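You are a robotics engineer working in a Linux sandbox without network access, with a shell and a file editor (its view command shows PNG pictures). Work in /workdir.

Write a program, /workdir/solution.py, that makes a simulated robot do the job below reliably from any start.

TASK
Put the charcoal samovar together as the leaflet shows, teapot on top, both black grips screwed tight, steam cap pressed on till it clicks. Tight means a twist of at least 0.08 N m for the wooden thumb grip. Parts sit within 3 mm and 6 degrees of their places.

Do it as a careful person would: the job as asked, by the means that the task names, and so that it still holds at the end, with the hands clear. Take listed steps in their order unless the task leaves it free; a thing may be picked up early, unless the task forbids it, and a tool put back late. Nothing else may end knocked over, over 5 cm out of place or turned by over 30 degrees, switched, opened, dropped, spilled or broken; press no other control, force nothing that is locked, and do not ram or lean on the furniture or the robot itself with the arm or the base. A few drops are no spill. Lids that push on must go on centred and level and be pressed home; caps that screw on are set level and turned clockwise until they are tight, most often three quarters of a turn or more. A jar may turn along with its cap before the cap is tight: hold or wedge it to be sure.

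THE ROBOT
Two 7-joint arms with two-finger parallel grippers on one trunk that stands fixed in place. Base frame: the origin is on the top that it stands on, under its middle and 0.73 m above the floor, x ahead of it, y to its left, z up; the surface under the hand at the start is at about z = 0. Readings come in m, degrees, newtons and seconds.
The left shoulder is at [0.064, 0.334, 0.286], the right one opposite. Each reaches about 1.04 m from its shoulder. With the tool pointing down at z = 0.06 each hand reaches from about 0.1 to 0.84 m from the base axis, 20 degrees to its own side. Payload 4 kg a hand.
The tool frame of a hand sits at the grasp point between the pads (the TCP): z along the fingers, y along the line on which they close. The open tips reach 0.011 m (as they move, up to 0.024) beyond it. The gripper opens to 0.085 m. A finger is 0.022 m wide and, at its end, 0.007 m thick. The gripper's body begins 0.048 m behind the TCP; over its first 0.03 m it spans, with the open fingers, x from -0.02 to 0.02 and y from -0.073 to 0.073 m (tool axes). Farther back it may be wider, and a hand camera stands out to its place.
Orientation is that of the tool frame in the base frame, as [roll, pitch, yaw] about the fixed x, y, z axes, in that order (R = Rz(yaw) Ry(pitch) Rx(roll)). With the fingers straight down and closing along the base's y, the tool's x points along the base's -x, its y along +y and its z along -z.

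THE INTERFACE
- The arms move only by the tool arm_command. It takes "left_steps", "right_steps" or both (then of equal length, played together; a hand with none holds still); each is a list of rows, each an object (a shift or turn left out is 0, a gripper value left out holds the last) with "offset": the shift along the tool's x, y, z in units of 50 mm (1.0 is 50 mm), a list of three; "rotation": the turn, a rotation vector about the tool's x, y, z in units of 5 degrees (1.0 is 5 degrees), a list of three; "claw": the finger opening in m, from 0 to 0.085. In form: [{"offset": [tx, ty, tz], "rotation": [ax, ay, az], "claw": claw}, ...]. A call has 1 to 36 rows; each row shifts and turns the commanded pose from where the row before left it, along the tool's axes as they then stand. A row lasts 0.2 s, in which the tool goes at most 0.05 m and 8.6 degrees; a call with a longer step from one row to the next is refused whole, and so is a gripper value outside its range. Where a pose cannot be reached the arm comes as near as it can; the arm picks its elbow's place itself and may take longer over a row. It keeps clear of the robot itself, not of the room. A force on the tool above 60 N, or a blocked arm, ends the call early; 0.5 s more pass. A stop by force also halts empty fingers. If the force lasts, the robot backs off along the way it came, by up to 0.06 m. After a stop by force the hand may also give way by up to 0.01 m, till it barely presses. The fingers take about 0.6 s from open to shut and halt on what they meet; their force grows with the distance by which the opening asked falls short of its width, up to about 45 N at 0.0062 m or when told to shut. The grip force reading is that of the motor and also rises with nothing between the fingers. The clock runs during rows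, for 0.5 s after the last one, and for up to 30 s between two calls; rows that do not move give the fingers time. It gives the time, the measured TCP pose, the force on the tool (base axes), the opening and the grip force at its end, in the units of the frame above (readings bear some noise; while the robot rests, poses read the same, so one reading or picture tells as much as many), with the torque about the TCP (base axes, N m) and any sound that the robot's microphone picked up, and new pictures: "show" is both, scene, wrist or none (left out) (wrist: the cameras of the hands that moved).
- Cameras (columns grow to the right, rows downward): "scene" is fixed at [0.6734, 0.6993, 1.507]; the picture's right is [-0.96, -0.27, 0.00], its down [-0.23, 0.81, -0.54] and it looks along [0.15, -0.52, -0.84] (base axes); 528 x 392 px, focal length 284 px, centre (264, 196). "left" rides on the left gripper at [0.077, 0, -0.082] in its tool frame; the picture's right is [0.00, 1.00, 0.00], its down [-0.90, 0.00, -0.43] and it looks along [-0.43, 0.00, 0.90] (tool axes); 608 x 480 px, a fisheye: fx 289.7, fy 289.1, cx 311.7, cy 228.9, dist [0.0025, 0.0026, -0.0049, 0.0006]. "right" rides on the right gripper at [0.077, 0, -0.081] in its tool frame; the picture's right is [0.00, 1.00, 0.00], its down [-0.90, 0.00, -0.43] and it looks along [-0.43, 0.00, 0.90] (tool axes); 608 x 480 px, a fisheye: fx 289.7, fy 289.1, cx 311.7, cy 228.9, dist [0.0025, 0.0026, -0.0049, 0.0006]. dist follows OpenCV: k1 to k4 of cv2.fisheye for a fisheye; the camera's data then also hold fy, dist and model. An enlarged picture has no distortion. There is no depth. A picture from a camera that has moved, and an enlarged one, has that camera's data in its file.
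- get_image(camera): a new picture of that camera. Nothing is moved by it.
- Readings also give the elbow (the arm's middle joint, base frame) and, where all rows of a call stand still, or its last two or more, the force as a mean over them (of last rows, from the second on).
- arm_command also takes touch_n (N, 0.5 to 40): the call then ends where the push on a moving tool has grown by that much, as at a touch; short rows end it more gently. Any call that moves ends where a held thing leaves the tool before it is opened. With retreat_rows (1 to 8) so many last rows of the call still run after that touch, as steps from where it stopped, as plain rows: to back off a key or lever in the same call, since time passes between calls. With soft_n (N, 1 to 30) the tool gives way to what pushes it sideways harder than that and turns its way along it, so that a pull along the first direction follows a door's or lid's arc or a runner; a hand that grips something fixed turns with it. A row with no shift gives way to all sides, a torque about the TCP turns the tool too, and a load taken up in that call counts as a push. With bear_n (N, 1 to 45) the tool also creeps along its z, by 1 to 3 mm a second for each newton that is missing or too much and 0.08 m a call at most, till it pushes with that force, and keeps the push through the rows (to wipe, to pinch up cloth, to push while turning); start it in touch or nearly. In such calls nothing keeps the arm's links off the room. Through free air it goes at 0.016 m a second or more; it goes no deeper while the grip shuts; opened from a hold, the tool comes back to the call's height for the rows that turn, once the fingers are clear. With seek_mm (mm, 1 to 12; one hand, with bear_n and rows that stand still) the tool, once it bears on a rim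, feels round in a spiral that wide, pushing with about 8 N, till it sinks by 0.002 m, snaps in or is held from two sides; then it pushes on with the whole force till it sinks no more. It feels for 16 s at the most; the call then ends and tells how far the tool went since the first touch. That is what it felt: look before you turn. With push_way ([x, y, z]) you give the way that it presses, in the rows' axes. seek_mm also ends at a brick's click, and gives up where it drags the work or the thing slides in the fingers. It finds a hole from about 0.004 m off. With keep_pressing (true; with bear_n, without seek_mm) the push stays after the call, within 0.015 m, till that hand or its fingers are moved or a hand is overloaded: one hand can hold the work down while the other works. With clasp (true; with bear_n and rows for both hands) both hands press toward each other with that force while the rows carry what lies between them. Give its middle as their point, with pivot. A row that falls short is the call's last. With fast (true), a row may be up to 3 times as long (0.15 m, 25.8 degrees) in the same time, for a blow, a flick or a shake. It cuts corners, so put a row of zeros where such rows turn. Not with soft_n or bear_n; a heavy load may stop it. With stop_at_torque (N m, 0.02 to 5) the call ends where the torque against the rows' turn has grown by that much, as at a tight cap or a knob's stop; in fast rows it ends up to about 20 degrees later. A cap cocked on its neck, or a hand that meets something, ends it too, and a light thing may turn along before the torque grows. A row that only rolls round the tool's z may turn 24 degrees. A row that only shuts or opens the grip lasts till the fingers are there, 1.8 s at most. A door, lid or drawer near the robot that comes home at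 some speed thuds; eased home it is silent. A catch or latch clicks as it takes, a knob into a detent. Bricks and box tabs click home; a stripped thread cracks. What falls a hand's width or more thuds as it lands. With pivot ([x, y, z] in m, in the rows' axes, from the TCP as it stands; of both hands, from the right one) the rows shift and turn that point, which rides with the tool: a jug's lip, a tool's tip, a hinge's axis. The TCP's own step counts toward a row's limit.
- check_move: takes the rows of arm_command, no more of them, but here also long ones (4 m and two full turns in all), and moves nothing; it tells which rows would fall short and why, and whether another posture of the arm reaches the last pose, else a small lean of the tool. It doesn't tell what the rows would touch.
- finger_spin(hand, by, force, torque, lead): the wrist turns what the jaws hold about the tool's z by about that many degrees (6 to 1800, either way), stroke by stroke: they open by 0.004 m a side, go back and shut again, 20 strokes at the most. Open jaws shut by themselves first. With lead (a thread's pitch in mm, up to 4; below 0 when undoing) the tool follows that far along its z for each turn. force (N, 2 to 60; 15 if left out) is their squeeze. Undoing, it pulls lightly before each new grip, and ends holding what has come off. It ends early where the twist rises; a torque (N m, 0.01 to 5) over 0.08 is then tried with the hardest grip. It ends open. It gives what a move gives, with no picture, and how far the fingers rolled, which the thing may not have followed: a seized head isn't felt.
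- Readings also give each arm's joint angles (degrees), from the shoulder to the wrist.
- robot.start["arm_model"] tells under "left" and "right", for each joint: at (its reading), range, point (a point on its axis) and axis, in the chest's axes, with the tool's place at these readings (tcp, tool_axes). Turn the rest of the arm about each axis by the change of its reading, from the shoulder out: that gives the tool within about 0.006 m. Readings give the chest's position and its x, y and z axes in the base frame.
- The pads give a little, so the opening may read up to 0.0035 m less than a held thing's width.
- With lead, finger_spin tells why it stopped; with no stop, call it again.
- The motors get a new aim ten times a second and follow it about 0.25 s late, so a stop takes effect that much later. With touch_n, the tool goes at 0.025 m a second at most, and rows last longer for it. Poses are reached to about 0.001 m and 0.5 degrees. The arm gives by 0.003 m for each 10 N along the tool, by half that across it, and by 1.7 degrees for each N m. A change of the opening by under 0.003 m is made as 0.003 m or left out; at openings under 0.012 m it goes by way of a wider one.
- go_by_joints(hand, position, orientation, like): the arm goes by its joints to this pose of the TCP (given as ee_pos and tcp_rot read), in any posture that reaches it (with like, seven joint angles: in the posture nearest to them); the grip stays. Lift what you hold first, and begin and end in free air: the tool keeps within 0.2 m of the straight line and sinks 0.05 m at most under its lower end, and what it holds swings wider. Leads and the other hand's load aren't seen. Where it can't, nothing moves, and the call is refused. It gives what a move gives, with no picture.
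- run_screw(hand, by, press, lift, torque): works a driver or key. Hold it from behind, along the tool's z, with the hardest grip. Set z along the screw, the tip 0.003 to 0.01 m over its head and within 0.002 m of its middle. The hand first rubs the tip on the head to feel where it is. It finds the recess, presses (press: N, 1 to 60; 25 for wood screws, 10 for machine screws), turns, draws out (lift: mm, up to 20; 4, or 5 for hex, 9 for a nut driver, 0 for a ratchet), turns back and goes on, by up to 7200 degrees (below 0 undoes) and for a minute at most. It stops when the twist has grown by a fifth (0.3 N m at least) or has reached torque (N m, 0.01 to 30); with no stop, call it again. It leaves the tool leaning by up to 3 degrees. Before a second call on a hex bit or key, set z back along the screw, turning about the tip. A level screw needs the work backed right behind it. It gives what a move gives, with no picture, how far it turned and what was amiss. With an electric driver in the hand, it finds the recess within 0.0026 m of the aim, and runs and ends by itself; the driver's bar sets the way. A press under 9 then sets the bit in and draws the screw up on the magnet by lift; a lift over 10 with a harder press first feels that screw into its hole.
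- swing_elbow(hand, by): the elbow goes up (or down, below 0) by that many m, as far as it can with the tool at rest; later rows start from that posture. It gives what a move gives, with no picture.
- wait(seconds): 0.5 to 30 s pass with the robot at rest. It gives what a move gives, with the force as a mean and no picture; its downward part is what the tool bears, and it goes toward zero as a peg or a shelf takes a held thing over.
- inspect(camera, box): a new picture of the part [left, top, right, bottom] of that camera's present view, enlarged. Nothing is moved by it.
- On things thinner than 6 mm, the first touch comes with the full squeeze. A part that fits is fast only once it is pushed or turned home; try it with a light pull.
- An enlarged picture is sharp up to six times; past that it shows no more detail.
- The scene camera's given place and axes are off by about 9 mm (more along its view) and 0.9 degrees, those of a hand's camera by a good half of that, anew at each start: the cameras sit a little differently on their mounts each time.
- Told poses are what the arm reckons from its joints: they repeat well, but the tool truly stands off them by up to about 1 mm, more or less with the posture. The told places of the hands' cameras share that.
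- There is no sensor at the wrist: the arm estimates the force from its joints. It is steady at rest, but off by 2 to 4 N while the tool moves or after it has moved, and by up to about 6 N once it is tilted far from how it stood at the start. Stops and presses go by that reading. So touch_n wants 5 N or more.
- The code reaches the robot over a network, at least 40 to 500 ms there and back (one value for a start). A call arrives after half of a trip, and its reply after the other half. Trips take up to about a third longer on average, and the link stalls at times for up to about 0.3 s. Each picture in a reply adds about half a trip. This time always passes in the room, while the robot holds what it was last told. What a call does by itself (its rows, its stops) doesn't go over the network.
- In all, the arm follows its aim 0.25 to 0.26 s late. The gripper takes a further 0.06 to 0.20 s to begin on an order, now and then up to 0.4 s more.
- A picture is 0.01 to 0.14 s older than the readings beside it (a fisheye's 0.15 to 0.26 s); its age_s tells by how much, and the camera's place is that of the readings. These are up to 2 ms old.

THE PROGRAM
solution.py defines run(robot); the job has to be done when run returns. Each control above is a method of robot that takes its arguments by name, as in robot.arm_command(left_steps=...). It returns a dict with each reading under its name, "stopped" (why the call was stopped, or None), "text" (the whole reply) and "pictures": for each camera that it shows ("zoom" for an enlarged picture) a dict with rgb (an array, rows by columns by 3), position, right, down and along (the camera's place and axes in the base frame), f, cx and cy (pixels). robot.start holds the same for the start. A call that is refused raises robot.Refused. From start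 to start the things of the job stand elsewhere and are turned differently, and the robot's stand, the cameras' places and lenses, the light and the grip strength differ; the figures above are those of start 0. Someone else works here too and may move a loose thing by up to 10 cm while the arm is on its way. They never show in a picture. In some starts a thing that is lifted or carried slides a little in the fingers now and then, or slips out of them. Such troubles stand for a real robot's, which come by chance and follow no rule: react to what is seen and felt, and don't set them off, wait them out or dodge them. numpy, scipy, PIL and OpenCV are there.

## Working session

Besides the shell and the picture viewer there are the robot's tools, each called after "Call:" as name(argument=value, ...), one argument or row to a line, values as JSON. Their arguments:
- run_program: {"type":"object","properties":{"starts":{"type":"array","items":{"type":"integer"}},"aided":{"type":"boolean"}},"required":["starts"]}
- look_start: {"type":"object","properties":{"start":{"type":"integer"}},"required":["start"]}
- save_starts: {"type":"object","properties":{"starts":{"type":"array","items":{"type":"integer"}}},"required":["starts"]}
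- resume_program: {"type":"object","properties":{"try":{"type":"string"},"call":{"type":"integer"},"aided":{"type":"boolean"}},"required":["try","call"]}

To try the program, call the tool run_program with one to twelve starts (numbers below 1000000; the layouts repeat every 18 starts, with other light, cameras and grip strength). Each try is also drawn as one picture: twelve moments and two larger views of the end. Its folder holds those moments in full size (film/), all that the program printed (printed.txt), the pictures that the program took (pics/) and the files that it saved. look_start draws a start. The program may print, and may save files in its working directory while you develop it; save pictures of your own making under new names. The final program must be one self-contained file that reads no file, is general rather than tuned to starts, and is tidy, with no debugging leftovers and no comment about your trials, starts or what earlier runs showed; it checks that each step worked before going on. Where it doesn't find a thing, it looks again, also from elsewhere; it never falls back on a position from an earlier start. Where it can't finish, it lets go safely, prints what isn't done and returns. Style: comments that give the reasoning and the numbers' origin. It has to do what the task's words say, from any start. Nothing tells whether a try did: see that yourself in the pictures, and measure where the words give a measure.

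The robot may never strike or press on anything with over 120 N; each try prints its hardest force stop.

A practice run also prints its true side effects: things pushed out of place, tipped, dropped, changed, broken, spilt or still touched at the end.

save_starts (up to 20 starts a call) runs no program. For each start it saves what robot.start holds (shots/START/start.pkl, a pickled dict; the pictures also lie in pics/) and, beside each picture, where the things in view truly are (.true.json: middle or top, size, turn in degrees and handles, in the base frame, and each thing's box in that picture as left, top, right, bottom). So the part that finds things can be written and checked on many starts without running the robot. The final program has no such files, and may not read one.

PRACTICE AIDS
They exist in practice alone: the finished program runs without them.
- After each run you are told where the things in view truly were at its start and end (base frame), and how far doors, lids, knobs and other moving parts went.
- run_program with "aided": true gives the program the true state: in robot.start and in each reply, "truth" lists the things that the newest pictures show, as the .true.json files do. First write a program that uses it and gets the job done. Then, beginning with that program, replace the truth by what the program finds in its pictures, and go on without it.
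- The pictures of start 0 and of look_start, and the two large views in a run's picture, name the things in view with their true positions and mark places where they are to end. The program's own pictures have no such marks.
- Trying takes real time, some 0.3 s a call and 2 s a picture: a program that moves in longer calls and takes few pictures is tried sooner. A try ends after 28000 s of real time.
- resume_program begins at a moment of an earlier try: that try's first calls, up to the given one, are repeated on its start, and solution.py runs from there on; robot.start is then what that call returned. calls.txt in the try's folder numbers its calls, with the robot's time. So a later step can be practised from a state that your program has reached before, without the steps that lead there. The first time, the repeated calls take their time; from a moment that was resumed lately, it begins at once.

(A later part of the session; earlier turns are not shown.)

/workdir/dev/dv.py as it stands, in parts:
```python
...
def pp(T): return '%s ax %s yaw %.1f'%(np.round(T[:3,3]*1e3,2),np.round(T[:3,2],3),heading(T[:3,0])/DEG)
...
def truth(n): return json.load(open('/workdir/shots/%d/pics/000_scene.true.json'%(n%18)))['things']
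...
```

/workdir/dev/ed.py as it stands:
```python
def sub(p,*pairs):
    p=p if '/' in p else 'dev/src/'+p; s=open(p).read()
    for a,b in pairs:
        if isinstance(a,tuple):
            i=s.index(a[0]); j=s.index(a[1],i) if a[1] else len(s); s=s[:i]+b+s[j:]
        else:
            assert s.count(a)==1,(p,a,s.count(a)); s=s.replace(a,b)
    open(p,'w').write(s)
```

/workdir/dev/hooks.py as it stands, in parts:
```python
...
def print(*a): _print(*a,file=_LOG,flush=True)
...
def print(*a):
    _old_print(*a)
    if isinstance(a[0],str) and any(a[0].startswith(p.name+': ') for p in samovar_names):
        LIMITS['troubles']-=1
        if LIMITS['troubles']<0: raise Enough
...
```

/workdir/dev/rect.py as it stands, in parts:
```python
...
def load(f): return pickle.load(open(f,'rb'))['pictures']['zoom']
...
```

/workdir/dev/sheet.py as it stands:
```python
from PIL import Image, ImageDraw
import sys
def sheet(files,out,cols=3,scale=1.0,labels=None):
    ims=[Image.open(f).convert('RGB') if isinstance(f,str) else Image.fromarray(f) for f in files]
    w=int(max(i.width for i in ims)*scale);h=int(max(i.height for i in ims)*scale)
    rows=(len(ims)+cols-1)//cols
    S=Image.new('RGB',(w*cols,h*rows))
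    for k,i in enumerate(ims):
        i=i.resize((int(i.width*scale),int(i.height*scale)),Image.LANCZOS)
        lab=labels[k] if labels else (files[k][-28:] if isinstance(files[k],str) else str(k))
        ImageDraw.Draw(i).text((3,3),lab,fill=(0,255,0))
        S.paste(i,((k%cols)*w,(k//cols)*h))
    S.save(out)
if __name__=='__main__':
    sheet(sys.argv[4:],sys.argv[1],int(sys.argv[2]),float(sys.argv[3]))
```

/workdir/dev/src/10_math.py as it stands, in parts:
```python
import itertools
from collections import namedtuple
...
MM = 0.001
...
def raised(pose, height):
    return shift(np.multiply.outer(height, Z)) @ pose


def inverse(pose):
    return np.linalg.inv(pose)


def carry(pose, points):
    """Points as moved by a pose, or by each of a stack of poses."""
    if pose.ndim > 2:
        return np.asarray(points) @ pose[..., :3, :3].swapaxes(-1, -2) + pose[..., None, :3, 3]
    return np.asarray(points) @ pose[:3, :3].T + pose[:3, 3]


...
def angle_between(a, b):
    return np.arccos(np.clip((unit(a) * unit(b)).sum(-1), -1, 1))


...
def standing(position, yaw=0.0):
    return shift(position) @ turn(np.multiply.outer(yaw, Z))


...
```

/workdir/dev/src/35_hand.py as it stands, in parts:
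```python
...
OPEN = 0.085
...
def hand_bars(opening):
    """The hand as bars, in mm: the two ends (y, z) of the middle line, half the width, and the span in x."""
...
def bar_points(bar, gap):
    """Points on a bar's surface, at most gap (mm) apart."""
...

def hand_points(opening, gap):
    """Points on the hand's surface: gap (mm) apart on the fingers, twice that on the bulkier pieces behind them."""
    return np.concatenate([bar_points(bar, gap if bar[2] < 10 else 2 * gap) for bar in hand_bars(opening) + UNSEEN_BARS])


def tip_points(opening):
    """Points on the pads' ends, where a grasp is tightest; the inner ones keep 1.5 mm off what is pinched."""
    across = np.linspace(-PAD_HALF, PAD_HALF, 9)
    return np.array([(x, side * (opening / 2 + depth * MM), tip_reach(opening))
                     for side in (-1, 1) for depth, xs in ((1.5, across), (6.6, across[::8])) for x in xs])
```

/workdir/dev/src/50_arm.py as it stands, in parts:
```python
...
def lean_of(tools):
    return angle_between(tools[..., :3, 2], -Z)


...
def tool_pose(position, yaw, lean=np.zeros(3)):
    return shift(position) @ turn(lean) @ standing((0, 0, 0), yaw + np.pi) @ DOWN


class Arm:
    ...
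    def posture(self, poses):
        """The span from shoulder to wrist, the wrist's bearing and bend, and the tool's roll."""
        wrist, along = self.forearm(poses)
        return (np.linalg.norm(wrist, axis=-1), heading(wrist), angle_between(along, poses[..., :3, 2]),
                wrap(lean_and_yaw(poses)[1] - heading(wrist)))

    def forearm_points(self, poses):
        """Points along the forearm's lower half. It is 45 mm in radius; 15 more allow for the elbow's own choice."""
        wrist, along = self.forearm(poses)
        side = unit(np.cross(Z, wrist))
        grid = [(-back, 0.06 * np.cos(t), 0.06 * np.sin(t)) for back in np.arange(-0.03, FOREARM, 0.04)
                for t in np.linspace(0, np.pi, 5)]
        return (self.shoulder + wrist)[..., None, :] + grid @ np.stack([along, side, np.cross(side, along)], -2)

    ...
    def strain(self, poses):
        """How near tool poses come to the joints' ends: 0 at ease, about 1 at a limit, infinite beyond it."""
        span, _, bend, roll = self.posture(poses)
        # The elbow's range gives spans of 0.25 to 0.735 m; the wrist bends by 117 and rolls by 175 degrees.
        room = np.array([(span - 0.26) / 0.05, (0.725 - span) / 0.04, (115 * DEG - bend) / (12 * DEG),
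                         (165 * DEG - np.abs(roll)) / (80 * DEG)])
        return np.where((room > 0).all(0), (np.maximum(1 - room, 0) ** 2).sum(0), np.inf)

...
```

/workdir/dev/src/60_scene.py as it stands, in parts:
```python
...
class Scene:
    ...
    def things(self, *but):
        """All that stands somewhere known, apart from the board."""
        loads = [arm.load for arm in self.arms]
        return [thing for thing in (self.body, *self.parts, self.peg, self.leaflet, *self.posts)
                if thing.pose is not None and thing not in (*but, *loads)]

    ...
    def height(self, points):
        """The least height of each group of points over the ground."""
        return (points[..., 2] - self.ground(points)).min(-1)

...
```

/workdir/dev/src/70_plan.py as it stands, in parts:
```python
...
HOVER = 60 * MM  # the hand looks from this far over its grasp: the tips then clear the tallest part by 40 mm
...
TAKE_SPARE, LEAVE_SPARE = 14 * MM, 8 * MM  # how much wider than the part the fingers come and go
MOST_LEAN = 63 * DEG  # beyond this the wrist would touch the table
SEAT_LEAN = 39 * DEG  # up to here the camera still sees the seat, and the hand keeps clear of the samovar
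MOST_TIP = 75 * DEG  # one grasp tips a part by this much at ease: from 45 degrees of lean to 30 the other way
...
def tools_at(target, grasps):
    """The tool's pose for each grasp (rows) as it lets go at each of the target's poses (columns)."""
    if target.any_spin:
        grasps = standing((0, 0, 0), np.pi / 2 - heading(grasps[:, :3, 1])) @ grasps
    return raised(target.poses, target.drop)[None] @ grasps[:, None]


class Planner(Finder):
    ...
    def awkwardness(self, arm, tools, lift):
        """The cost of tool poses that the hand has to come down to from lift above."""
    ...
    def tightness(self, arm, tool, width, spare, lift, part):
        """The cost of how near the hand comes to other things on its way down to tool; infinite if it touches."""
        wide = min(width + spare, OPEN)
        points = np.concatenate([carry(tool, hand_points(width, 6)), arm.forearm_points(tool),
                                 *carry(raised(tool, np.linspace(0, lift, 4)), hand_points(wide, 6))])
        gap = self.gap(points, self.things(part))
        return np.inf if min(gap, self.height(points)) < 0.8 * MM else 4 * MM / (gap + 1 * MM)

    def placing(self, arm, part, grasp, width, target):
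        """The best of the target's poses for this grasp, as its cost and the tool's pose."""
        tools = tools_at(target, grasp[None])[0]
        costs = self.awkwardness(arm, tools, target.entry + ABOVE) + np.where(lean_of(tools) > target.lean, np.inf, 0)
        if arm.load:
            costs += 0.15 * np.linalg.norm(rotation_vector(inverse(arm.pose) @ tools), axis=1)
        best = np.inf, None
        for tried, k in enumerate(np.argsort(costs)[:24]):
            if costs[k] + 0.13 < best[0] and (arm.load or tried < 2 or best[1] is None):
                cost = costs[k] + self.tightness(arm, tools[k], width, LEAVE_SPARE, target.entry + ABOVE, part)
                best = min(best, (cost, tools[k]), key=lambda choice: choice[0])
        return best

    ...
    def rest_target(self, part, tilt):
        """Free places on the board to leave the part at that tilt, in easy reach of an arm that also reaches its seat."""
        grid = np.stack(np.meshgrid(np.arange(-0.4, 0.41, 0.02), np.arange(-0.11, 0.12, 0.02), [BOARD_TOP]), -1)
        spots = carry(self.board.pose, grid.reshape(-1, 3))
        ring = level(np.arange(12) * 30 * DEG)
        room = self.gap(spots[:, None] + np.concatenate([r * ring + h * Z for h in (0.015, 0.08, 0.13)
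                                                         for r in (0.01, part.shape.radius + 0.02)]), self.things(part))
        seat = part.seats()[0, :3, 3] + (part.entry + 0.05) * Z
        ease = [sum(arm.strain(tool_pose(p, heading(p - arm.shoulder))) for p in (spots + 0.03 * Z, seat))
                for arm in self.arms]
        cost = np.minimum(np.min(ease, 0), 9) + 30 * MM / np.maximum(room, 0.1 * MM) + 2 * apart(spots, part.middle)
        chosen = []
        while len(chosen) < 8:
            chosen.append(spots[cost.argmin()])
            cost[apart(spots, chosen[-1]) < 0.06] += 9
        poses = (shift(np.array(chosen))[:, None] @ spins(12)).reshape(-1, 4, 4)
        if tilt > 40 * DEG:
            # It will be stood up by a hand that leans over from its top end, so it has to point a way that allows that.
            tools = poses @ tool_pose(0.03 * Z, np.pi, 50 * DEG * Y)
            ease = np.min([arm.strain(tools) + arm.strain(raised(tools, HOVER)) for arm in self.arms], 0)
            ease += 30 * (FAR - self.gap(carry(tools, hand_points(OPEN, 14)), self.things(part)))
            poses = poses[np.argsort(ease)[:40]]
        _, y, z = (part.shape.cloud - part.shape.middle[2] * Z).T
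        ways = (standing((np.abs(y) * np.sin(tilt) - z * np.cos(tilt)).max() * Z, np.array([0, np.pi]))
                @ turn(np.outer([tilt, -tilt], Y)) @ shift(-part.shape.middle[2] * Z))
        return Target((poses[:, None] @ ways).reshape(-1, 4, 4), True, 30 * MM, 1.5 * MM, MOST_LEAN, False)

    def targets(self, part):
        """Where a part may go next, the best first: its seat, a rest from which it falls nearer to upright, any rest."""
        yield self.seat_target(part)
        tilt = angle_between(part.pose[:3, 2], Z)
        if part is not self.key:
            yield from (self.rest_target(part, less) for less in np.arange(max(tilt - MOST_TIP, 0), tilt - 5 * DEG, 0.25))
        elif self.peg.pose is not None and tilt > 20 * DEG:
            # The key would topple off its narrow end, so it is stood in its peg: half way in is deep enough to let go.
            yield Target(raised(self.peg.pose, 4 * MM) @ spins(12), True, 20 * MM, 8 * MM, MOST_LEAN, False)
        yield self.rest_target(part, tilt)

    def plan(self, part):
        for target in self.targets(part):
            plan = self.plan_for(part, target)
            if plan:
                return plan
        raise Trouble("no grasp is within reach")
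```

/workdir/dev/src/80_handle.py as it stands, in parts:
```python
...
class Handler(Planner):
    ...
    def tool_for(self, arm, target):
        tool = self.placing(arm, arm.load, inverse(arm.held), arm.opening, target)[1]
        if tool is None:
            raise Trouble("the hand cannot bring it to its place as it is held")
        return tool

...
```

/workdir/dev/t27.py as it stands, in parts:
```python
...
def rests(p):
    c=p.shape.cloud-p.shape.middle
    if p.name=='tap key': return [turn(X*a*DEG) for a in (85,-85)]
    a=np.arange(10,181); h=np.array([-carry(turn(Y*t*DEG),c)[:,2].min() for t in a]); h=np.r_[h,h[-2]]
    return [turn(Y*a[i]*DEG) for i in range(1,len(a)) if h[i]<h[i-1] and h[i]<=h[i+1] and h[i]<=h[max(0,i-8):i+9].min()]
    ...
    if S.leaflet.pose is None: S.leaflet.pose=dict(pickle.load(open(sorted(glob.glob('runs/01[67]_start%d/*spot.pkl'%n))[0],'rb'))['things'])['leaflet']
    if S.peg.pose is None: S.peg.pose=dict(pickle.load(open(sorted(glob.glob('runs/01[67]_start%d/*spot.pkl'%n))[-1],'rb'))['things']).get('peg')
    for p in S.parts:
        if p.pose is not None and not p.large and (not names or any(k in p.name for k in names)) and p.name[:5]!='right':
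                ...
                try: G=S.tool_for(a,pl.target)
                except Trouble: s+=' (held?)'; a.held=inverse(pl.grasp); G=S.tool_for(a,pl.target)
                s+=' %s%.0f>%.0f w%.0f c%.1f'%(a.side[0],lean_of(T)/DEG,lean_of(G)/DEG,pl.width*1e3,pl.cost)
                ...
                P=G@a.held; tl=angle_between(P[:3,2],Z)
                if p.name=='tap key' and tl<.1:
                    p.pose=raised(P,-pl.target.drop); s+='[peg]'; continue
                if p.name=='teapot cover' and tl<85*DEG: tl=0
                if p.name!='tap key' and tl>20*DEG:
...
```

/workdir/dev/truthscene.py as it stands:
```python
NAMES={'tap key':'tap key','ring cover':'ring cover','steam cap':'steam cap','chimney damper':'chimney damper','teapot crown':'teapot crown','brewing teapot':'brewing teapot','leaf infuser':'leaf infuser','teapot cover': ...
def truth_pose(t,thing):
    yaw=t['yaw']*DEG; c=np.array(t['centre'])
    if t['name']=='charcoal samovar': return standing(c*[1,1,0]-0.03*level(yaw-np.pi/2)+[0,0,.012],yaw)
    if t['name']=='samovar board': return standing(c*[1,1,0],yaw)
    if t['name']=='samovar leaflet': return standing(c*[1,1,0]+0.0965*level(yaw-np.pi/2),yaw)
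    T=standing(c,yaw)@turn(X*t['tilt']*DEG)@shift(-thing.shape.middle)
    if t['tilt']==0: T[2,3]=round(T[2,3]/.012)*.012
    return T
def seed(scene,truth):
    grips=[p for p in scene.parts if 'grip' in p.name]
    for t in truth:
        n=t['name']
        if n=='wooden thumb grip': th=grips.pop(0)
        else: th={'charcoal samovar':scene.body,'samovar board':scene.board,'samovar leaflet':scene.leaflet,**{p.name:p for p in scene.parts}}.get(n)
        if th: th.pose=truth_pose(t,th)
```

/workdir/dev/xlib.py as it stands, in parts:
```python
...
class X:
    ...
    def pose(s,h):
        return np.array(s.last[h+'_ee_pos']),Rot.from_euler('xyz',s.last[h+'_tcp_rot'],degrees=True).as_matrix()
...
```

```bash
cd /workdir && python - <<'E'
exec(open('dev/ed.py').read())
sub('dev/t27.py',(("    if S.peg.pose is None","    for p in S.parts"),"""    odd=pickle.load(open('viz/odd.pkl','rb')).get(n,{})
    S.peg.pose=odd['peg'][0] if 'peg' in odd else standing((*S.key.pose[:2,3],BOARD_TOP)) if S.key.pose is not None else None
"""))
E
export OMP_NUM_THREADS=1; (python dev/t27.py 1 14 key > /tmp/a.txt 2>&1 &  python dev/t27.py 2 5 cap cover inf damp grip > /tmp/b.txt 2>&1; wait); cat /tmp/a.txt /tmp/b.txt | sort -k2,3; python -c "
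import pickle
for n,d in pickle.load(open('viz/odd.pkl','rb')).items(): print(n,list(d))"
```

```text
 1 chimney damper tilt 180 at [ 0.62 -0.14] d219: r40>35 w37 c6.0[134] r34>41 w37 c6.1[65] r35>30 w14 c3.5 SEAT 3s
 4 chimney damper tilt 180 at [ 0.67 -0.17] d208: r40>35 w37 c6.1[134] r34>41 w37 c6.0[65] r35>30 w14 c3.5 SEAT 2s
 9 chimney damper tilt 180 at [ 0.51 -0.26] d186: r40>35 w37 c6.0[134] r34>41 w37 c6.1[65] r35>30 w14 c3.5 SEAT 3s
12 chimney damper tilt  65 at [0.28 0.2 ] d349: l47>30 w14 c6.7 SEAT 3s
15 chimney damper tilt  65 at [ 0.53 -0.12] d129: r37>30 w14 c4.0 SEAT 0s
 1 eft thumb grip tilt  77 at [0.21 0.22] d336: r48>30 w23 c7.0 SEAT 1s
 4 eft thumb grip tilt 180 at [ 0.63 -0.4 ] d341: r40>35 w23 c4.4[77] r47>30 w23 c4.5 SEAT 1s
 9 eft thumb grip tilt  77 at [0.16 0.21] d426: r30>48 w23 c4.8[0] l0>0 w23 c1.6 SEAT 3s
12 eft thumb grip tilt  77 at [0.51 0.01] d106: l53>53 w23 c7.9[77] r22>44 w23 c3.9[0] r0>0 w23 c1.5 SEAT 18s
15 eft thumb grip tilt  77 at [ 0.51 -0.21] d173: l48>30 w23 c5.8 SEAT 0s
 1 leaf infuser   tilt  82 at [ 0.55 -0.13] d155: r42>33 w51 c5.3[0] r0>0 w51 c4.2 SEAT 4s
 4 leaf infuser   tilt 180 at [ 0.36 -0.01] d140: l40>35 w42 c4.8[82] r42>33 w51 c5.4[0] r0>0 w51 c4.2 SEAT 6s
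 9 leaf infuser   tilt 180 at [ 0.55 -0.14] d98: r40>35 w42 c4.9[82] r42>33 w51 c5.3[0] r0>0 w51 c4.2 SEAT 6s
12 leaf infuser   tilt  82 at [ 0.55 -0.28] d204: r26>53 w51 c6.1[0] r0>0 w51 c4.1 SEAT 5s
15 leaf infuser   tilt  82 at [0.4  0.17] d225: l42>33 w51 c5.3[0] l0>0 w51 c4.2 SEAT 4s
 1 steam cap      tilt 180 at [0.33 0.38] d428: l40>35 w16 c3.7[90] l30>45 w16 c4.6[0] l0>0 w16 c2.0 SEAT 1s
 4 steam cap      tilt 180 at [ 0.36 -0.06] d120: r40>35 w16 c3.7[90] r15>61 w16 c6.3[90] l40>35 w16 c4.1[0] r0>0 w16 c1.9 SEAT 6s
 9 steam cap      tilt 180 at [0.39 0.02] d122: r40>35 w16 c3.8[90] l40>35 w16 c3.9[0] l0>0 w16 c1.9 SEAT 3s
12 steam cap      tilt 180 at [0.27 0.17] d332: r30>45 w16 c5.3[90] r30>45 w16 c4.1[0] r0>0 w16 c2.1 SEAT 4s
15 steam cap      tilt 180 at [ 0.55 -0.19] d186: r40>35 w16 c3.7[90] r40>35 w16 c3.8[0] r0>0 w16 c1.9 SEAT 1s
 0 tap key        tilt  85 at [0.25 0.08] d275: l25>60 w35 c9.6[peg] r0>0 w4 c2.8 SEAT 1s
 1 tap key        tilt  85 at [0.52 0.06] d132: NO GRASP 2s
 2 tap key        tilt  85 at [0.21 0.16] d355: r15>15 w18 c5.3[85] r55>30 w35 c8.7 SEAT 1s
 2 tap key        tilt  85 at [0.28 0.1 ] d262: l16>5 w18 c5.2[85] l15>15 w18 c3.8[85] l15>15 w18 c3.8[85] l15>15 w18 c3.8[85] l15>15 w18 c3.8[85] l15>15 w18 c3.8[85] l15>15 w18 c3.8[85] LOOP 5s
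 5 tap key        tilt  85 at [ 0.56 -0.23] d215: l55>30 w35 c8.4 SEAT 0s
 5 tap key        tilt  85 at [ 0.7  -0.33] d363: r25>60 w35 c8.9[peg] r0>0 w4 c2.8 SEAT 1s
 8 tap key        tilt  85 at [0.25 0.3 ] d418: l16>5 w18 c4.7[85] r15>15 w18 c3.9[85] r15>15 w18 c3.9[85] r15>15 w18 c3.9[85] r15>15 w18 c3.9[85] r15>15 w18 c3.9[85] r15>15 w18 c3.9[85] LOOP 4s
 8 tap key        tilt  85 at [0.34 0.12] d218: l15>15 w18 c5.0[85] r35>50 w35 c8.2[peg] r0>0 w4 c2.8 SEAT 3s
 9 tap key        tilt  85 at [ 0.45 -0.2 ] d126: r16>5 w18 c4.5[85] l15>15 w18 c3.8[85] l15>15 w18 c3.8[85] l15>15 w18 c3.8[85] l15>15 w18 c3.8[85] l15>15 w18 c3.8[85] l15>15 w18 c3.8[85] LOOP 4s
11 tap key        tilt  85 at [ 0.61 -0.01] d163: r15>15 w18 c4.0[85] l55>30 w35 c8.6 SEAT 2s
15 tap key        tilt  85 at [0.5 0. ] d98: l55>30 w35 c11.1 SEAT 0s
16 tap key        tilt  85 at [ 0.3 -0. ] d225: l55>30 w35 c8.4 SEAT 0s
17 tap key        tilt  85 at [0.26 0.32] d430: l55>30 w35 c8.7 SEAT 0s
17 tap key        tilt  85 at [0.35 0.01] d109: NO GRASP 2s
 1 teapot cover   tilt 180 at [ 0.51 -0.06] d90: r40>35 w51 c6.1[139] r39>36 w51 c6.3[0] r0>0 w14 c1.4 SEAT 9s
 4 teapot cover   tilt 139 at [ 0.63 -0.13] d159: r38>46 w51 c8.8[0] r0>0 w14 c1.4 SEAT 3s
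 9 teapot cover   tilt 139 at [ 0.64 -0.24] d232: r29>46 w51 c6.1[0] r0>0 w14 c1.4 SEAT 1s
12 teapot cover   tilt 139 at [0.54 0.04] d149: l39>36 w51 c6.1[0] r0>0 w14 c1.5 SEAT 1s
15 teapot cover   tilt 139 at [0.24 0.18] d293: r39>36 w51 c6.1[0] r0>0 w14 c1.5 SEAT 1s
2 ['peg', 'teapot cover', 'steam cap']
3 ['peg', 'left thumb grip', 'tap key', 'steam cap']
1 ['leaf infuser', 'peg']
12 ['peg', 'chimney damper', 'leaf infuser']
13 ['steam cap', 'peg', 'teapot cover']
17 ['left thumb grip', 'peg']
4 ['peg', 'leaf infuser', 'chimney damper']
5 ['left thumb grip', 'peg']
9 ['teapot crown', 'peg']
10 ['steam cap']
8 ['peg', 'tap key']
```

```bash
cd /workdir && export OMP_NUM_THREADS=1 && python - <<'E'
exec(open('dev/dv.py').read())
o=pickle.load(open('viz/odd.pkl','rb'))
for n in (3,8): print(n,pp(o[n]['tap key'][0]),angle_between(o[n]['tap key'][0][:3,2],Z)/DEG, pp(o[n]['peg'][0]))
for n in (2,3,8,9,17): print(n,[(t['name'],t['centre'],t['yaw'],t['tilt']) for t in truth(n) if 'key' in t['name'] or 'char' in t['name']], pp(o[n]['peg'][0]))
class R: pass
n=8; r=R(); r.start=pickle.load(open('shots/%d/start.pkl'%n,'rb')); S=Job(r); seed(S,truth(n))
for a in S.arms: a.pose=a.home
S.peg.pose=o[n]['peg'][0]; p=S.key; p.pose=o[n]['tap key'][0]
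print(S.leaflet.pose is None)
for k in range(3):
  for target in list(S.targets(p))[:2]:
    grasps, widths, costs, families = S.grasps[p]
    keep = np.flatnonzero((lean_of(p.pose @ grasps) < MOST_LEAN)&(widths>.03))
    at_goal = tools_at(target._replace(poses=target.poses[:2]), grasps[keep])
    at_goal = at_goal[np.arange(len(keep)), lean_of(at_goal).argmin(1)]
    fine = lean_of(at_goal) <= target.lean
    keep, at_goal = keep[fine], at_goal[fine]; print('seat' if target.is_seat else 'peg',len(keep))
    w=.0349
    corners = np.concatenate([tip_points(w)[[0, 8, 9, 10, 11, 19, 20, 21]] for w in (w, w + TAKE_SPARE)])
    here, there = carry(p.pose @ grasps[keep], corners), carry(at_goal, corners)
    room = np.array([S.height(here), S.height(there), S.gap(here, S.things(p))])
    ok=room.min(0)>1.3*MM; print('room ok',ok.sum())
    ks=keep[ok]
    for arm in S.arms if len(ks) else ():
        a=S.awkwardness(arm,p.pose@grasps[ks],HOVER); l=S.awkwardness(arm,tools_at(target,grasps[ks]),target.entry+ABOVE).min(1)
        print(arm.side,np.isfinite(a).sum(),np.isfinite(l).sum())
        seen=set()
        for g,aa,ll in sorted(zip(ks,a,l),key=lambda c:costs[c[0]]):
            if np.isfinite(aa+ll) and families[g] not in seen:
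                seen.add(families[g]); tool=p.pose@grasps[g]
                pts=np.concatenate([carry(tool, hand_points(w, 6)), arm.forearm_points(tool),*carry(raised(tool, np.linspace(0, HOVER, 4)), hand_points(w+TAKE_SPARE, 6))])
                hand = np.concatenate([carry(tool, hand_points(widths[g] + 3 * MM, 6)), *carry(raised(tool, np.linspace(0.1, 0.7, 4) * HOVER), hand_points(widths[g] + TAKE_SPARE - 4 * MM, 6))])
                print('  ',families[g],'lean %.0f cost %.1f %.1f %.1f'%(lean_of(tool)/DEG,costs[g],aa,ll),'gap %.1f h %.1f own %.1f'%(S.gap(pts,S.things(p))*1e3,S.height(pts)*1e3,S.gap(hand,[p])*1e3),'place',S.placing(arm,p,grasps[g],w,target)[0])
  pl=S.plan(p); a=pl.arm; a.load=p; a.opening=pl.width; a.held=inverse(pl.grasp); G=S.tool_for(a,pl.target); a.load=None
  p.pose=raised(G@a.held,-pl.target.drop); print('MOVED',pl.width,pp(p.pose))
  if pl.target.is_seat or p.pose[2,2]>.9: break
E
```

```text
3 [ 585.45 -395.22   23.87] ax [ 0.719  0.671 -0.182] yaw 132.8 100.45840518226153 [644.76 -67.52  12.22] ax [ 0. -0.  1.] yaw -0.0
8 [ 412.61 -264.97   12.34] ax [-0.759 -0.626 -0.181] yaw 129.5 100.419564619593 [643.45 -95.44  12.45] ax [ 0. -0.  1.] yaw 0.0
2 [('charcoal samovar', [0.481, -0.018, 0.112], -135.0, 0), ('tap key', [0.711, -0.121, 0.042], 109.0, 0)] [646.57 -88.53  36.  ] ax [ 0. -0. -1.] yaw -180.0
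3 [('charcoal samovar', [0.429, -0.048, 0.112], 137.0, 0), ('tap key', [0.608, -0.376, 0.02], -47.0, 101)] [644.76 -67.52  12.22] ax [ 0. -0.  1.] yaw -0.0
8 [('charcoal samovar', [0.429, -0.067, 0.112], 134.0, 0), ('tap key', [0.392, -0.283, 0.008], 129.0, 101)] [643.45 -95.44  12.45] ax [ 0. -0.  1.] yaw 0.0
9 [('charcoal samovar', [0.447, -0.095, 0.112], -53.0, 0), ('tap key', [0.772, -0.311, 0.042], 44.0, 0)] [ 662.63 -101.49   12.13] ax [ 0. -0.  1.] yaw -0.1
17 [('charcoal samovar', [0.436, -0.06, 0.112], 133.0, 0), ('tap key', [0.606, 0.065, 0.03], -91.0, 0)] [649.69 -90.99  35.9 ] ax [ 0. -0. -1.] yaw 180.0
False
seat 0Traceback (most recent call last):
  File "<stdin>", line 21, in <module>
  File "/workdir/dev/src/60_scene.py", line 52, in gap
    gap, low, high = np.full(len(flat), FAR), flat.min(0), flat.max(0)
                                              ~~~~~~~~^^^
    return umr_minimum(a, axis, None, out, keepdims, initial, where)
ValueError: zero-size array to reduction operation minimum which has no identity
```

```bash
cd /workdir && python - <<'E'
exec(open('dev/ed.py').read())
sub('70_plan.py',(('''        tilt = angle_between(part.pose[:3, 2], Z)
''','''    def plan(self'''),'''        tilt = angle_between(part.pose[:3, 2], Z)
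        less = np.arange(max(tilt - MOST_TIP, 0), tilt - 5 * DEG, 15 * DEG)
        # The key stands on a narrow end, and would not right itself.
        for goal in (0 * less[:1] if part is self.key else less), [tilt]:
            yield from (self.rest_target(part, angle) for angle in goal)

'''),('True, 30 * MM, 1.5 * MM, MOST_LEAN','True, 30 * MM, 1.5 * MM * (tilt > 0), MOST_LEAN'))
sub('70_plan.py',('''        less = np.arange(max(tilt - MOST_TIP, 0), tilt - 5 * DEG, 15 * DEG)
        # The key stands on a narrow end, and would not right itself.
        for goal in (0 * less[:1] if part is self.key else less), [tilt]:
            yield from (self.rest_target(part, angle) for angle in goal)
''','''        # The key stands on a narrow end, and would not right itself.
        less = [0] if part is self.key else np.arange(max(tilt - MOST_TIP, 0), tilt, 15 * DEG)
        for goal in (*less, tilt):
            yield self.rest_target(part, goal)
'''))
sub('dev/t27.py',("for a in (85,-85)","for a in (100.5,-100.5)"),('''                if p.name=='tap key' and tl<.1:
                    p.pose=raised(P,-pl.target.drop); s+='[peg]'; continue
''',''))
E
export OMP_NUM_THREADS=1; (python dev/t27.py 1 12 key > /tmp/a.txt 2>&1 &  python dev/t27.py 2 12 key > /tmp/b.txt 2>&1; wait); cat /tmp/a.txt /tmp/b.txt | sort -k2,3; python dev/t4.py 3 8 17
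```

```text
                                                               ~~~~~~~~~~^^^^^^^^^^^^^
           ~~~~~~~~~~^^^^^^^^^^^^^
  File "/workdir/dev/src/80_handle.py", line 58, in tool_for
  File "/workdir/dev/src/80_handle.py", line 58, in tool_for
  File "/workdir/dev/t27.py", line 32, in <module>
  File "/workdir/dev/t27.py", line 33, in <module>
Traceback (most recent call last):
Traceback (most recent call last):
During handling of the above exception, another exception occurred:
 1 tap key        tilt 100 at [ 0.56 -0.  ] d137: r41>60 w18 c9.5[0] (held?) r0>0 w4 c3.2 SEAT 1s
 1 tap key        tilt 100 at [ 0.57 -0.07] d146: l41>60 w18 c8.2[0] (held?) r0>0 w4 c3.2 SEAT 1s
 1 tap key        tilt 100 at [0.52 0.06] d132: r40>40 w18 c7.6[100] l41>60 w35 c10.9[0] (held?) l0>0 w4 c2.7 SEAT 4s
 6 tap key        tilt 100 at [ 0.39 -0.05] d108: NO GRASP 4s
 8 tap key        tilt 100 at [ 0.59 -0.37] d336: r41>60 w18 c7.9[0] (held?) r0>0 w4 c2.8 SEAT 1s
 8 tap key        tilt 100 at [0.22 0.14] d301: r21>21 w18 c4.4[100] l41>60 w18 c8.9[0] (held?) r0>0 w4 c2.9 SEAT 3s
 8 tap key        tilt 100 at [0.25 0.3 ] d418: l18>11 w18 c5.0[100] l21>21 w18 c4.3[100] l21>21 w18 c4.2[100] l21>21 w18 c4.2[100] l21>21 w18 c4.2[100] l21>21 w18 c4.2[100] l21>21 w18 c4.2[100] LOOP 4s
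10 tap key        tilt 100 at [ 0.7  -0.35] d437: r41>60 w18 c8.0[0] r0>0 w4 c2.9 SEAT 2s
11 tap key        tilt 100 at [ 0.68 -0.23] d281: r41>60 w18 c8.2[0] r0>0 w4 c2.8 SEAT 2s
13 tap key        tilt 100 at [ 0.28 -0.01] d152: l51>50 w35 c10.1[0] l0>0 w4 c2.7 SEAT 1s
13 tap key        tilt 100 at [ 0.7  -0.16] d303: r18>11 w18 c4.6[100] l21>21 w18 c4.1[100] r21>21 w18 c4.2[100] l21>21 w18 c4.1[100] r21>21 w18 c4.2[100] r21>21 w18 c4.2[100] r21>21 w18 c4.2[100] LOOP 4s
15 tap key        tilt 100 at [ 0.34 -0.01] d98: r40>40 w18 c6.2[100] l41>60 w18 c7.9[0] r0>0 w4 c2.8 SEAT 4s
15 tap key        tilt 100 at [0.33 0.02] d118: NO GRASP 3s
16 tap key        tilt 100 at [ 0.59 -0.11] d133: r20>20 w35 c6.0[100] l41>60 w18 c8.6[0] r0>0 w4 c2.7 SEAT 3s
Trouble: the hand cannot bring it to its place as it is held
Trouble: the hand cannot bring it to its place as it is held
start 3 4.0
   tap key        right c 8.56 w 18 lean  40-> 60 tip [ 0.  0. 15.] REST [0.41 0.14]  routes 11 4.9s
   tap key        left  c 2.74 w 4 lean   0->  0 tip [ 0.  0. 47.] seat side [-6. -0.  0.] sl 7 routes 11 1.3s
   eft thumb grip right c 1.65 w 23 lean  10-> 10 tip [ 1. -0. 13.] seat side [-3.  1. -4.] sl 7 routes 11 0.8s
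   steam cap      right c 3.76 w 16 lean  13-> 33 tip [ 1. -4.  3.] REST [ 0.6  -0.21]  routes 11 2.3s
   steam cap      right c 3.64 w 16 lean  37-> 38 tip [ 0. -1.  4.] REST [ 0.56 -0.25]  routes 11 0.3s
   steam cap      right c 3.22 w 16 lean  22-> 10 tip [-1.  5.  2.] seat side [-9. -0. -1.] sl 6 routes 11 3.1s
start 8 2.7
   tap key        left  c 4.14 w 18 lean  15->  0 tip [-1.  4. 17.] REST [0.33 0.2 ]  routes 11 6.8s
   tap key        left  c 4.11 w 18 lean  20-> 20 tip [-1.  3. 15.] REST [0.33 0.2 ]  routes 11 1.0s
   tap key        left  c 4.11 w 18 lean  20-> 20 tip [-1.  3. 15.] REST [0.33 0.2 ]  routes 11 1.0s
   tap key        left  c 4.11 w 18 lean  20-> 20 tip [-1.  3. 15.] REST [0.33 0.2 ]  routes 11 1.1s
start 17 3.4
   ght thumb grip right c 4.18 w 23 lean  40-> 35 tip [-3. -5. 15.] REST [ 0.62 -0.37]  routes 11 0.4s
   ght thumb grip right c 3.61 w 23 lean  35-> 40 tip [-1. -2. 13.] REST [ 0.58 -0.33]  routes 11 0.3s
   ght thumb grip right c 1.86 w 23 lean  20-> 10 tip [-1. -1. 12.] seat side [-8.  0.  1.] sl 4 routes 11 2.7s
```

```bash
cd /workdir && python - <<'E'
exec(open('dev/ed.py').read())
sub('70_plan.py',('''MOST_LEAN = 63 * DEG  # beyond this the wrist would touch the table
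''','''MOST_LEAN = 74 * DEG  # beyond this the wrist would touch the table
'''),(('''            tools = poses @ tool_pose(0.03''','''            poses = poses[np.argsort(ease)'''),
'''            tools = poses[:, None] @ tool_pose(0.03 * Z, np.array([np.pi, 0]), np.outer([50, 30], DEG * Y))
            ease = np.min([(arm.strain(tools) + arm.strain(raised(tools, HOVER))).sum(1) for arm in self.arms], 0)
            ease += 30 * (FAR - self.gap(carry(tools[:, 0], hand_points(OPEN, 14)), self.things(part)))
'''))
E
export OMP_NUM_THREADS=1; (python dev/t27.py 1 12 key > /tmp/a.txt 2>&1 &  python dev/t27.py 2 12 key > /tmp/b.txt 2>&1; wait); cat /tmp/a.txt /tmp/b.txt | sort -k2,3; python dev/t4.py 3 8
```

```text
                                                               ~~~~~~~~~~^^^^^^^^^^^^^
           ~~~~~~~~~~^^^^^^^^^^^^^
  File "/workdir/dev/src/80_handle.py", line 58, in tool_for
  File "/workdir/dev/src/80_handle.py", line 58, in tool_for
  File "/workdir/dev/t27.py", line 32, in <module>
  File "/workdir/dev/t27.py", line 33, in <module>
Traceback (most recent call last):
Traceback (most recent call last):
During handling of the above exception, another exception occurred:
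 0 tap key        tilt 100 at [ 0.3  -0.05] d152: l51>50 w35 c10.0[0] l0>0 w4 c3.0 SEAT 1s
 0 tap key        tilt 100 at [ 0.62 -0.21] d201: r31>70 w18 c9.5[0] r10>10 w35 c5.2 SEAT 4s
 1 tap key        tilt 100 at [ 0.57 -0.07] d146: l41>60 w18 c8.2[0] (held?) r0>0 w4 c3.2 SEAT 1s
 4 tap key        tilt 100 at [0.5  0.09] d179: l21>21 w18 c4.2[100] l41>60 w35 c10.8[0] r0>0 w4 c2.8 SEAT 6s
 6 tap key        tilt 100 at [ 0.39 -0.05] d108: NO GRASP 4s
 7 tap key        tilt 100 at [0.32 0.11] d340: r31>70 w18 c9.6[0] l0>0 w4 c2.8 SEAT 2s
 8 tap key        tilt 100 at [ 0.59 -0.37] d336: r41>60 w18 c7.9[0] (held?) r0>0 w4 c2.8 SEAT 1s
 8 tap key        tilt 100 at [0.25 0.3 ] d418: l71>30 w35 c10.9 SEAT 0s
 9 tap key        tilt 100 at [0.16 0.21] d426: l40>40 w18 c7.0[100] l31>70 w18 c8.7[0] (held?) l0>0 w4 c2.7 SEAT 3s
 9 tap key        tilt 100 at [0.39 0.02] d122: r40>40 w18 c6.4[100] l31>70 w18 c8.6[0] l0>0 w4 c2.9 SEAT 4s
11 tap key        tilt 100 at [ 0.68 -0.23] d281: r41>60 w18 c8.2[0] r0>0 w4 c2.8 SEAT 1s
13 tap key        tilt 100 at [ 0.52 -0.04] d122: r18>11 w18 c5.1[100] l31>70 w18 c8.8[0] (held?) r0>0 w4 c2.8 SEAT 4s
15 tap key        tilt 100 at [ 0.34 -0.01] d98: r40>40 w18 c6.2[100] r41>60 w35 c10.7[0] r0>0 w4 c2.8 SEAT 5s
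15 tap key        tilt 100 at [0.33 0.02] d118: NO GRASP 4s
16 tap key        tilt 100 at [ 0.59 -0.11] d133: r20>20 w35 c6.0[100] r21>21 w18 c4.2[100] r41>60 w18 c7.9[0] l0>0 w4 c2.7 SEAT 5s
Trouble: the hand cannot bring it to its place as it is held
Trouble: the hand cannot bring it to its place as it is held
start 3 2.5
   tap key        right c 8.56 w 18 lean  40-> 60 tip [ 0.  0. 15.] REST [0.41 0.14]  routes 11 3.9s
   tap key        left  c 2.74 w 4 lean   0->  0 tip [ 0.  0. 47.] seat side [-6. -0.  0.] sl 7 routes 11 1.2s
   eft thumb grip right c 1.65 w 23 lean  10-> 10 tip [ 1. -0. 13.] seat side [-3.  1. -4.] sl 7 routes 11 0.7s
   steam cap      right c 3.79 w 16 lean  13-> 33 tip [ 1. -4.  3.] REST [ 0.6  -0.21]  routes 11 3.1s
   steam cap      right c 3.64 w 16 lean  37-> 38 tip [ 0. -1.  4.] REST [ 0.56 -0.25]  routes 11 0.3s
   steam cap      right c 3.22 w 16 lean  22-> 10 tip [-1.  5.  2.] seat side [-9. -0. -1.] sl 6 routes 11 2.6s
start 8 2.4
   tap key        right c 4.17 w 18 lean  15->  0 tip [-1.  4. 17.] REST [0.24 0.27]  routes 11 3.4sTraceback (most recent call last):
  File "/workdir/dev/t4.py", line 25, in <module>
    G=S.tool_for(a,pl.target); over=raised(G,pl.target.entry+.015); side=''
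  File "/workdir/dev/src/80_handle.py", line 58, in tool_for
    raise Trouble("the hand cannot bring it to its place as it is held")
Trouble: the hand cannot bring it to its place as it is held
```

```bash
cd /workdir && python - <<'E'
exec(open('dev/ed.py').read())
sub('70_plan.py',(('''        wide = min(width + spare, OPEN)''','''    def placing'''),'''        wide = min(width + spare, OPEN)
        for spacing, steps in ((25, 1), (6, 4)):  # a few points rule out most poses quickly
            points = np.concatenate([carry(tool, hand_points(width, spacing)), arm.forearm_points(tool),
                                     *carry(raised(tool, np.linspace(0, lift, steps)), hand_points(wide, spacing))])
            gap = self.gap(points, self.things(part))
            if min(gap, self.height(points)) < 0.8 * MM:
                return np.inf
        return 4 * MM / (gap + 1 * MM)

'''),('np.argsort(costs)[:24]','np.argsort(costs)[:100]'))
sub('35_hand.py',('def hand_points(opening, gap):','@functools.lru_cache(64)\ndef hand_points(opening, gap):'))
sub('10_math.py',('import itertools','import functools\nimport itertools'))
E
export OMP_NUM_THREADS=1; (python dev/t27.py 1 12 key > /tmp/a.txt 2>&1 &  python dev/t27.py 2 12 key > /tmp/b.txt 2>&1; wait); cat /tmp/a.txt /tmp/b.txt | sort -k2,3; python dev/t4.py 3 8
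```

```text
 0 tap key        tilt 100 at [ 0.3  -0.05] d152: l51>50 w35 c10.0[0] l0>0 w4 c3.0 SEAT 1s
 0 tap key        tilt 100 at [ 0.62 -0.21] d201: r31>70 w18 c9.5[0] l0>0 w4 c2.8 SEAT 1s
 1 tap key        tilt 100 at [ 0.57 -0.07] d146: l41>60 w18 c8.2[0] (held?) r0>0 w4 c3.2 SEAT 1s
 1 tap key        tilt 100 at [ 0.59 -0.03] d164: l41>60 w35 c11.2[0] (held?) l0>0 w4 c2.7 SEAT 1s
 4 tap key        tilt 100 at [ 0.31 -0.02] d179: r41>60 w35 c10.7[0] r0>0 w4 c2.8 SEAT 1s
 4 tap key        tilt 100 at [ 0.59 -0.04] d132: r21>21 w18 c4.5[100] r41>60 w18 c8.2[0] (held?) l0>0 w4 c2.7 SEAT 2s
 4 tap key        tilt 100 at [0.5  0.09] d179: l21>21 w18 c4.2[100] l41>60 w35 c10.8[0] r0>0 w4 c2.8 SEAT 3s
 5 tap key        tilt 100 at [0.35 0.08] d187: r18>11 w18 c4.8[100] r31>70 w18 c8.4[0] l0>0 w4 c2.9 SEAT 1s
 6 tap key        tilt 100 at [ 0.39 -0.05] d108: NO GRASP 1s
 7 tap key        tilt 100 at [0.32 0.11] d340: r31>70 w18 c9.6[0] r0>0 w4 c2.8 SEAT 1s
 8 tap key        tilt 100 at [ 0.59 -0.37] d336: r41>60 w18 c7.9[0] (held?) r0>0 w4 c2.8 SEAT 1s
 8 tap key        tilt 100 at [0.25 0.3 ] d418: l71>30 w35 c10.9 SEAT 0s
 9 tap key        tilt 100 at [0.16 0.21] d426: l40>40 w18 c7.0[100] l31>70 w18 c8.7[0] (held?) l0>0 w4 c2.7 SEAT 2s
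 9 tap key        tilt 100 at [0.39 0.02] d122: r40>40 w18 c6.4[100] l31>70 w18 c8.6[0] l0>0 w4 c2.9 SEAT 2s
11 tap key        tilt 100 at [ 0.68 -0.23] d281: r41>60 w18 c8.2[0] l0>0 w4 c2.7 SEAT 1s
12 tap key        tilt 100 at [ 0.71 -0.24] d274: r41>60 w18 c8.4[0] (held?) r0>0 w4 c2.7 SEAT 1s
12 tap key        tilt 100 at [0.29 0.07] d246: r31>70 w18 c9.5[0] (held?) r0>0 w4 c2.8 SEAT 1s
12 tap key        tilt 100 at [0.29 0.21] d351: r41>60 w18 c8.3[0] r0>0 w4 c2.8 SEAT 1s
13 tap key        tilt 100 at [ 0.52 -0.04] d122: r18>11 w18 c5.1[100] l31>70 w18 c8.8[0] (held?) r0>0 w4 c2.8 SEAT 2s
13 tap key        tilt 100 at [0.41 0.11] d191: l41>60 w18 c8.8[0] r0>0 w4 c2.8 SEAT 2s
13 tap key        tilt 100 at [0.45 0.06] d152: l31>70 w18 c9.2[0] r0>0 w4 c2.8 SEAT 1s
15 tap key        tilt 100 at [ 0.34 -0.01] d98: r40>40 w18 c6.2[100] r41>60 w35 c10.7[0] r0>0 w4 c2.8 SEAT 2s
15 tap key        tilt 100 at [0.33 0.02] d118: NO GRASP 1s
16 tap key        tilt 100 at [ 0.59 -0.11] d133: r20>20 w35 c6.0[100] r21>21 w18 c4.2[100] r41>60 w18 c7.9[0] r0>0 w4 c2.8 SEAT 3s
start 3 2.5
   tap key        right c 8.56 w 18 lean  40-> 60 tip [ 0.  0. 15.] REST [ 0.62 -0.34]  routes 11 0.5s
   tap key        right c 2.72 w 4 lean   0->  0 tip [-0.  0. 47.] seat side [-6. -0.  0.] sl 7 routes 11 0.7s
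   eft thumb grip right c 1.65 w 23 lean  10-> 10 tip [ 1. -0. 13.] seat side [-3.  1. -4.] sl 7 routes 11 0.6s
   steam cap      right c 3.79 w 16 lean  13-> 33 tip [ 1. -4.  3.] REST [ 0.6  -0.21]  routes 11 1.4s
   steam cap      right c 3.64 w 16 lean  37-> 38 tip [ 0. -1.  4.] REST [ 0.56 -0.25]  routes 11 0.3s
   steam cap      right c 3.22 w 16 lean  22-> 10 tip [-1.  5.  2.] seat side [-9. -0. -1.] sl 6 routes 11 1.4s
start 8 2.2
   tap key        right c 4.17 w 18 lean  15->  0 tip [-1.  4. 17.] REST [0.24 0.27]  routes 11 3.0s
   tap key        right c 9.45 w 18 lean  30-> 70 tip [-0.  2. 15.] REST [ 0.64 -0.39]  routes 11 3.9s
   tap key        right c 2.71 w 4 lean   0->  0 tip [-0.  0. 47.] seat side [-6.  0.  0.] sl 7 routes 11 1.7s
```

```bash
cd /workdir && export OMP_NUM_THREADS=1 && python - <<'E'
exec(open('dev/dv.py').read())
o=pickle.load(open('viz/odd.pkl','rb'))
class R: pass
n=3; r=R(); r.start=pickle.load(open('shots/%d/start.pkl'%n,'rb')); S=Job(r); seed(S,truth(n))
for a in S.arms: a.pose=a.home
S.peg.pose=o[n]['peg'][0]; p=S.key; p.pose=o[n]['tap key'][0]
pl=S.plan(p); a=pl.arm; T=p.pose@pl.grasp
print(pl.grasp.round(3))
a.load=p; a.opening=pl.width; a.held=inverse(pl.grasp); G=S.tool_for(a,pl.target)
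for nm,t in (('pick',T),('rest',G)):
    print(nm,t[:3,0],t[:3,2],np.round(a.posture(t),2))
    for b in hand_bars(pl.width)[:5]+hand_bars(pl.width)[10:]+UNSEEN_BARS: print('  ',np.round(b[0]),'%.1f'%(S.height(carry(t,bar_points(b,6)))*1e3))
    print(S.height(a.forearm_points(t)))
E
```

```text
[[-0.    -1.    -0.     0.   ]
 [-0.5    0.    -0.866  0.022]
 [ 0.866  0.    -0.5    0.028]
 [ 0.     0.     0.     1.   ]]
pick [ 0.5497  0.5262 -0.6488] [-0.4854 -0.4309 -0.7607] [0.71 0.13 1.84 0.62]
   [12. 24.] 2.1
   [19. 18.] 8.8
   [ 16. -14.] 25.6
   [ 17. -21.] 29.4
   [ 35. -26.] 35.0
   [  0 -46] 51.5
   [  0 -78] 63.3
   [   0 -140] 105.9
   [  0 -72] 24.1
0.1971108684109628
rest [ 0.25  -0.433  0.866] [ 0.433 -0.75  -0.5  ] [ 0.57  0.49  1.13 -1.54]
   [12. 24.] 5.8
   [19. 18.] 11.8
   [ 16. -14.] 17.7
   [ 17. -21.] 22.7
   [ 35. -26.] 26.4
   [  0 -46] 35.8
   [  0 -78] 35.3
   [   0 -140] 60.3
   [  0 -72] 94.7
0.12379925002354696
```

```bash
cd /workdir && export OMP_NUM_THREADS=1 && sed "s/except Trouble: s+=' (held?)';/except Trouble: dbg(); s+=' (held?)';/" dev/t27.py | sed "s/^rng=/def dbg():\n    tools=tools_at(pl.target,inverse(a.held)[None])[0]; c=S.awkwardness(a,tools,.045); print('finite',np.isfinite(c).sum(),'lean',lean_of(tools[0])\/DEG,[round(S.height(carry(tools[0],bar_points(b,6)))*1e3,1) for b in hand_bars(pl.width)+UNSEEN_BARS],np.round(carry(pl.grasp,[0,0,tip_reach(pl.width)])*1e3,1))\nrng=/" > /tmp/t.py; python /tmp/t.py 1 5 key
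```

```text
 8 tap key        tilt 100 at [0.25 0.3 ] d418: l71>30 w35 c10.9 SEAT 0s
 4 tap key        tilt 100 at [0.5  0.09] d179: l21>21 w18 c4.2[100] l41>60 w35 c10.8[0] r0>0 w4 c2.8 SEAT 3s
 0 tap key        tilt 100 at [ 0.62 -0.21] d201: r31>70 w18 c9.5[0] l0>0 w4 c2.8 SEAT 1s
 4 tap key        tilt 100 at [ 0.31 -0.02] d179: r41>60 w35 c10.7[0] r0>0 w4 c2.8 SEAT 2s
13 tap key        tilt 100 at [0.45 0.06] d152: l31>70 w18 c9.2[0] r0>0 w4 c2.8 SEAT 1s
```

```bash
cd /workdir && export OMP_NUM_THREADS=1 && python /tmp/t.py 2 5 key
```

```text
15 tap key        tilt 100 at [ 0.34 -0.01] d98: r40>40 w18 c6.2[100] r41>60 w35 c10.7[0] r0>0 w4 c2.8 SEAT 2s
16 tap key        tilt 100 at [ 0.59 -0.11] d133: r20>20 w35 c6.0[100] r21>21 w18 c4.2[100] r41>60 w18 c7.9[0] r0>0 w4 c2.8 SEAT 3s
 7 tap key        tilt 100 at [0.32 0.11] d340: r31>70 w18 c9.6[0] r0>0 w4 c2.8 SEAT 1s
finite 1 lean 0.00011459665254114654 [np.float64(124.1), np.float64(130.1), np.float64(161.7), np.float64(162.2), np.float64(170.0), np.float64(124.1), np.float64(130.1), np.float64(161.7), np.float64(162.2), np.float64(170.0), np.float64(194.6), np.float64(226.6), np.float64(288.6), np.float64(220.6)] [-0.  0. 47.]
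 9 tap key        tilt 100 at [0.16 0.21] d426: l40>40 w18 c7.0[100] l31>70 w18 c8.7[0] (held?) l0>0 w4 c2.7 SEAT 2s
 9 tap key        tilt 100 at [0.39 0.02] d122: r40>40 w18 c6.4[100] l31>70 w18 c8.6[0] l0>0 w4 c2.9 SEAT 2s
```

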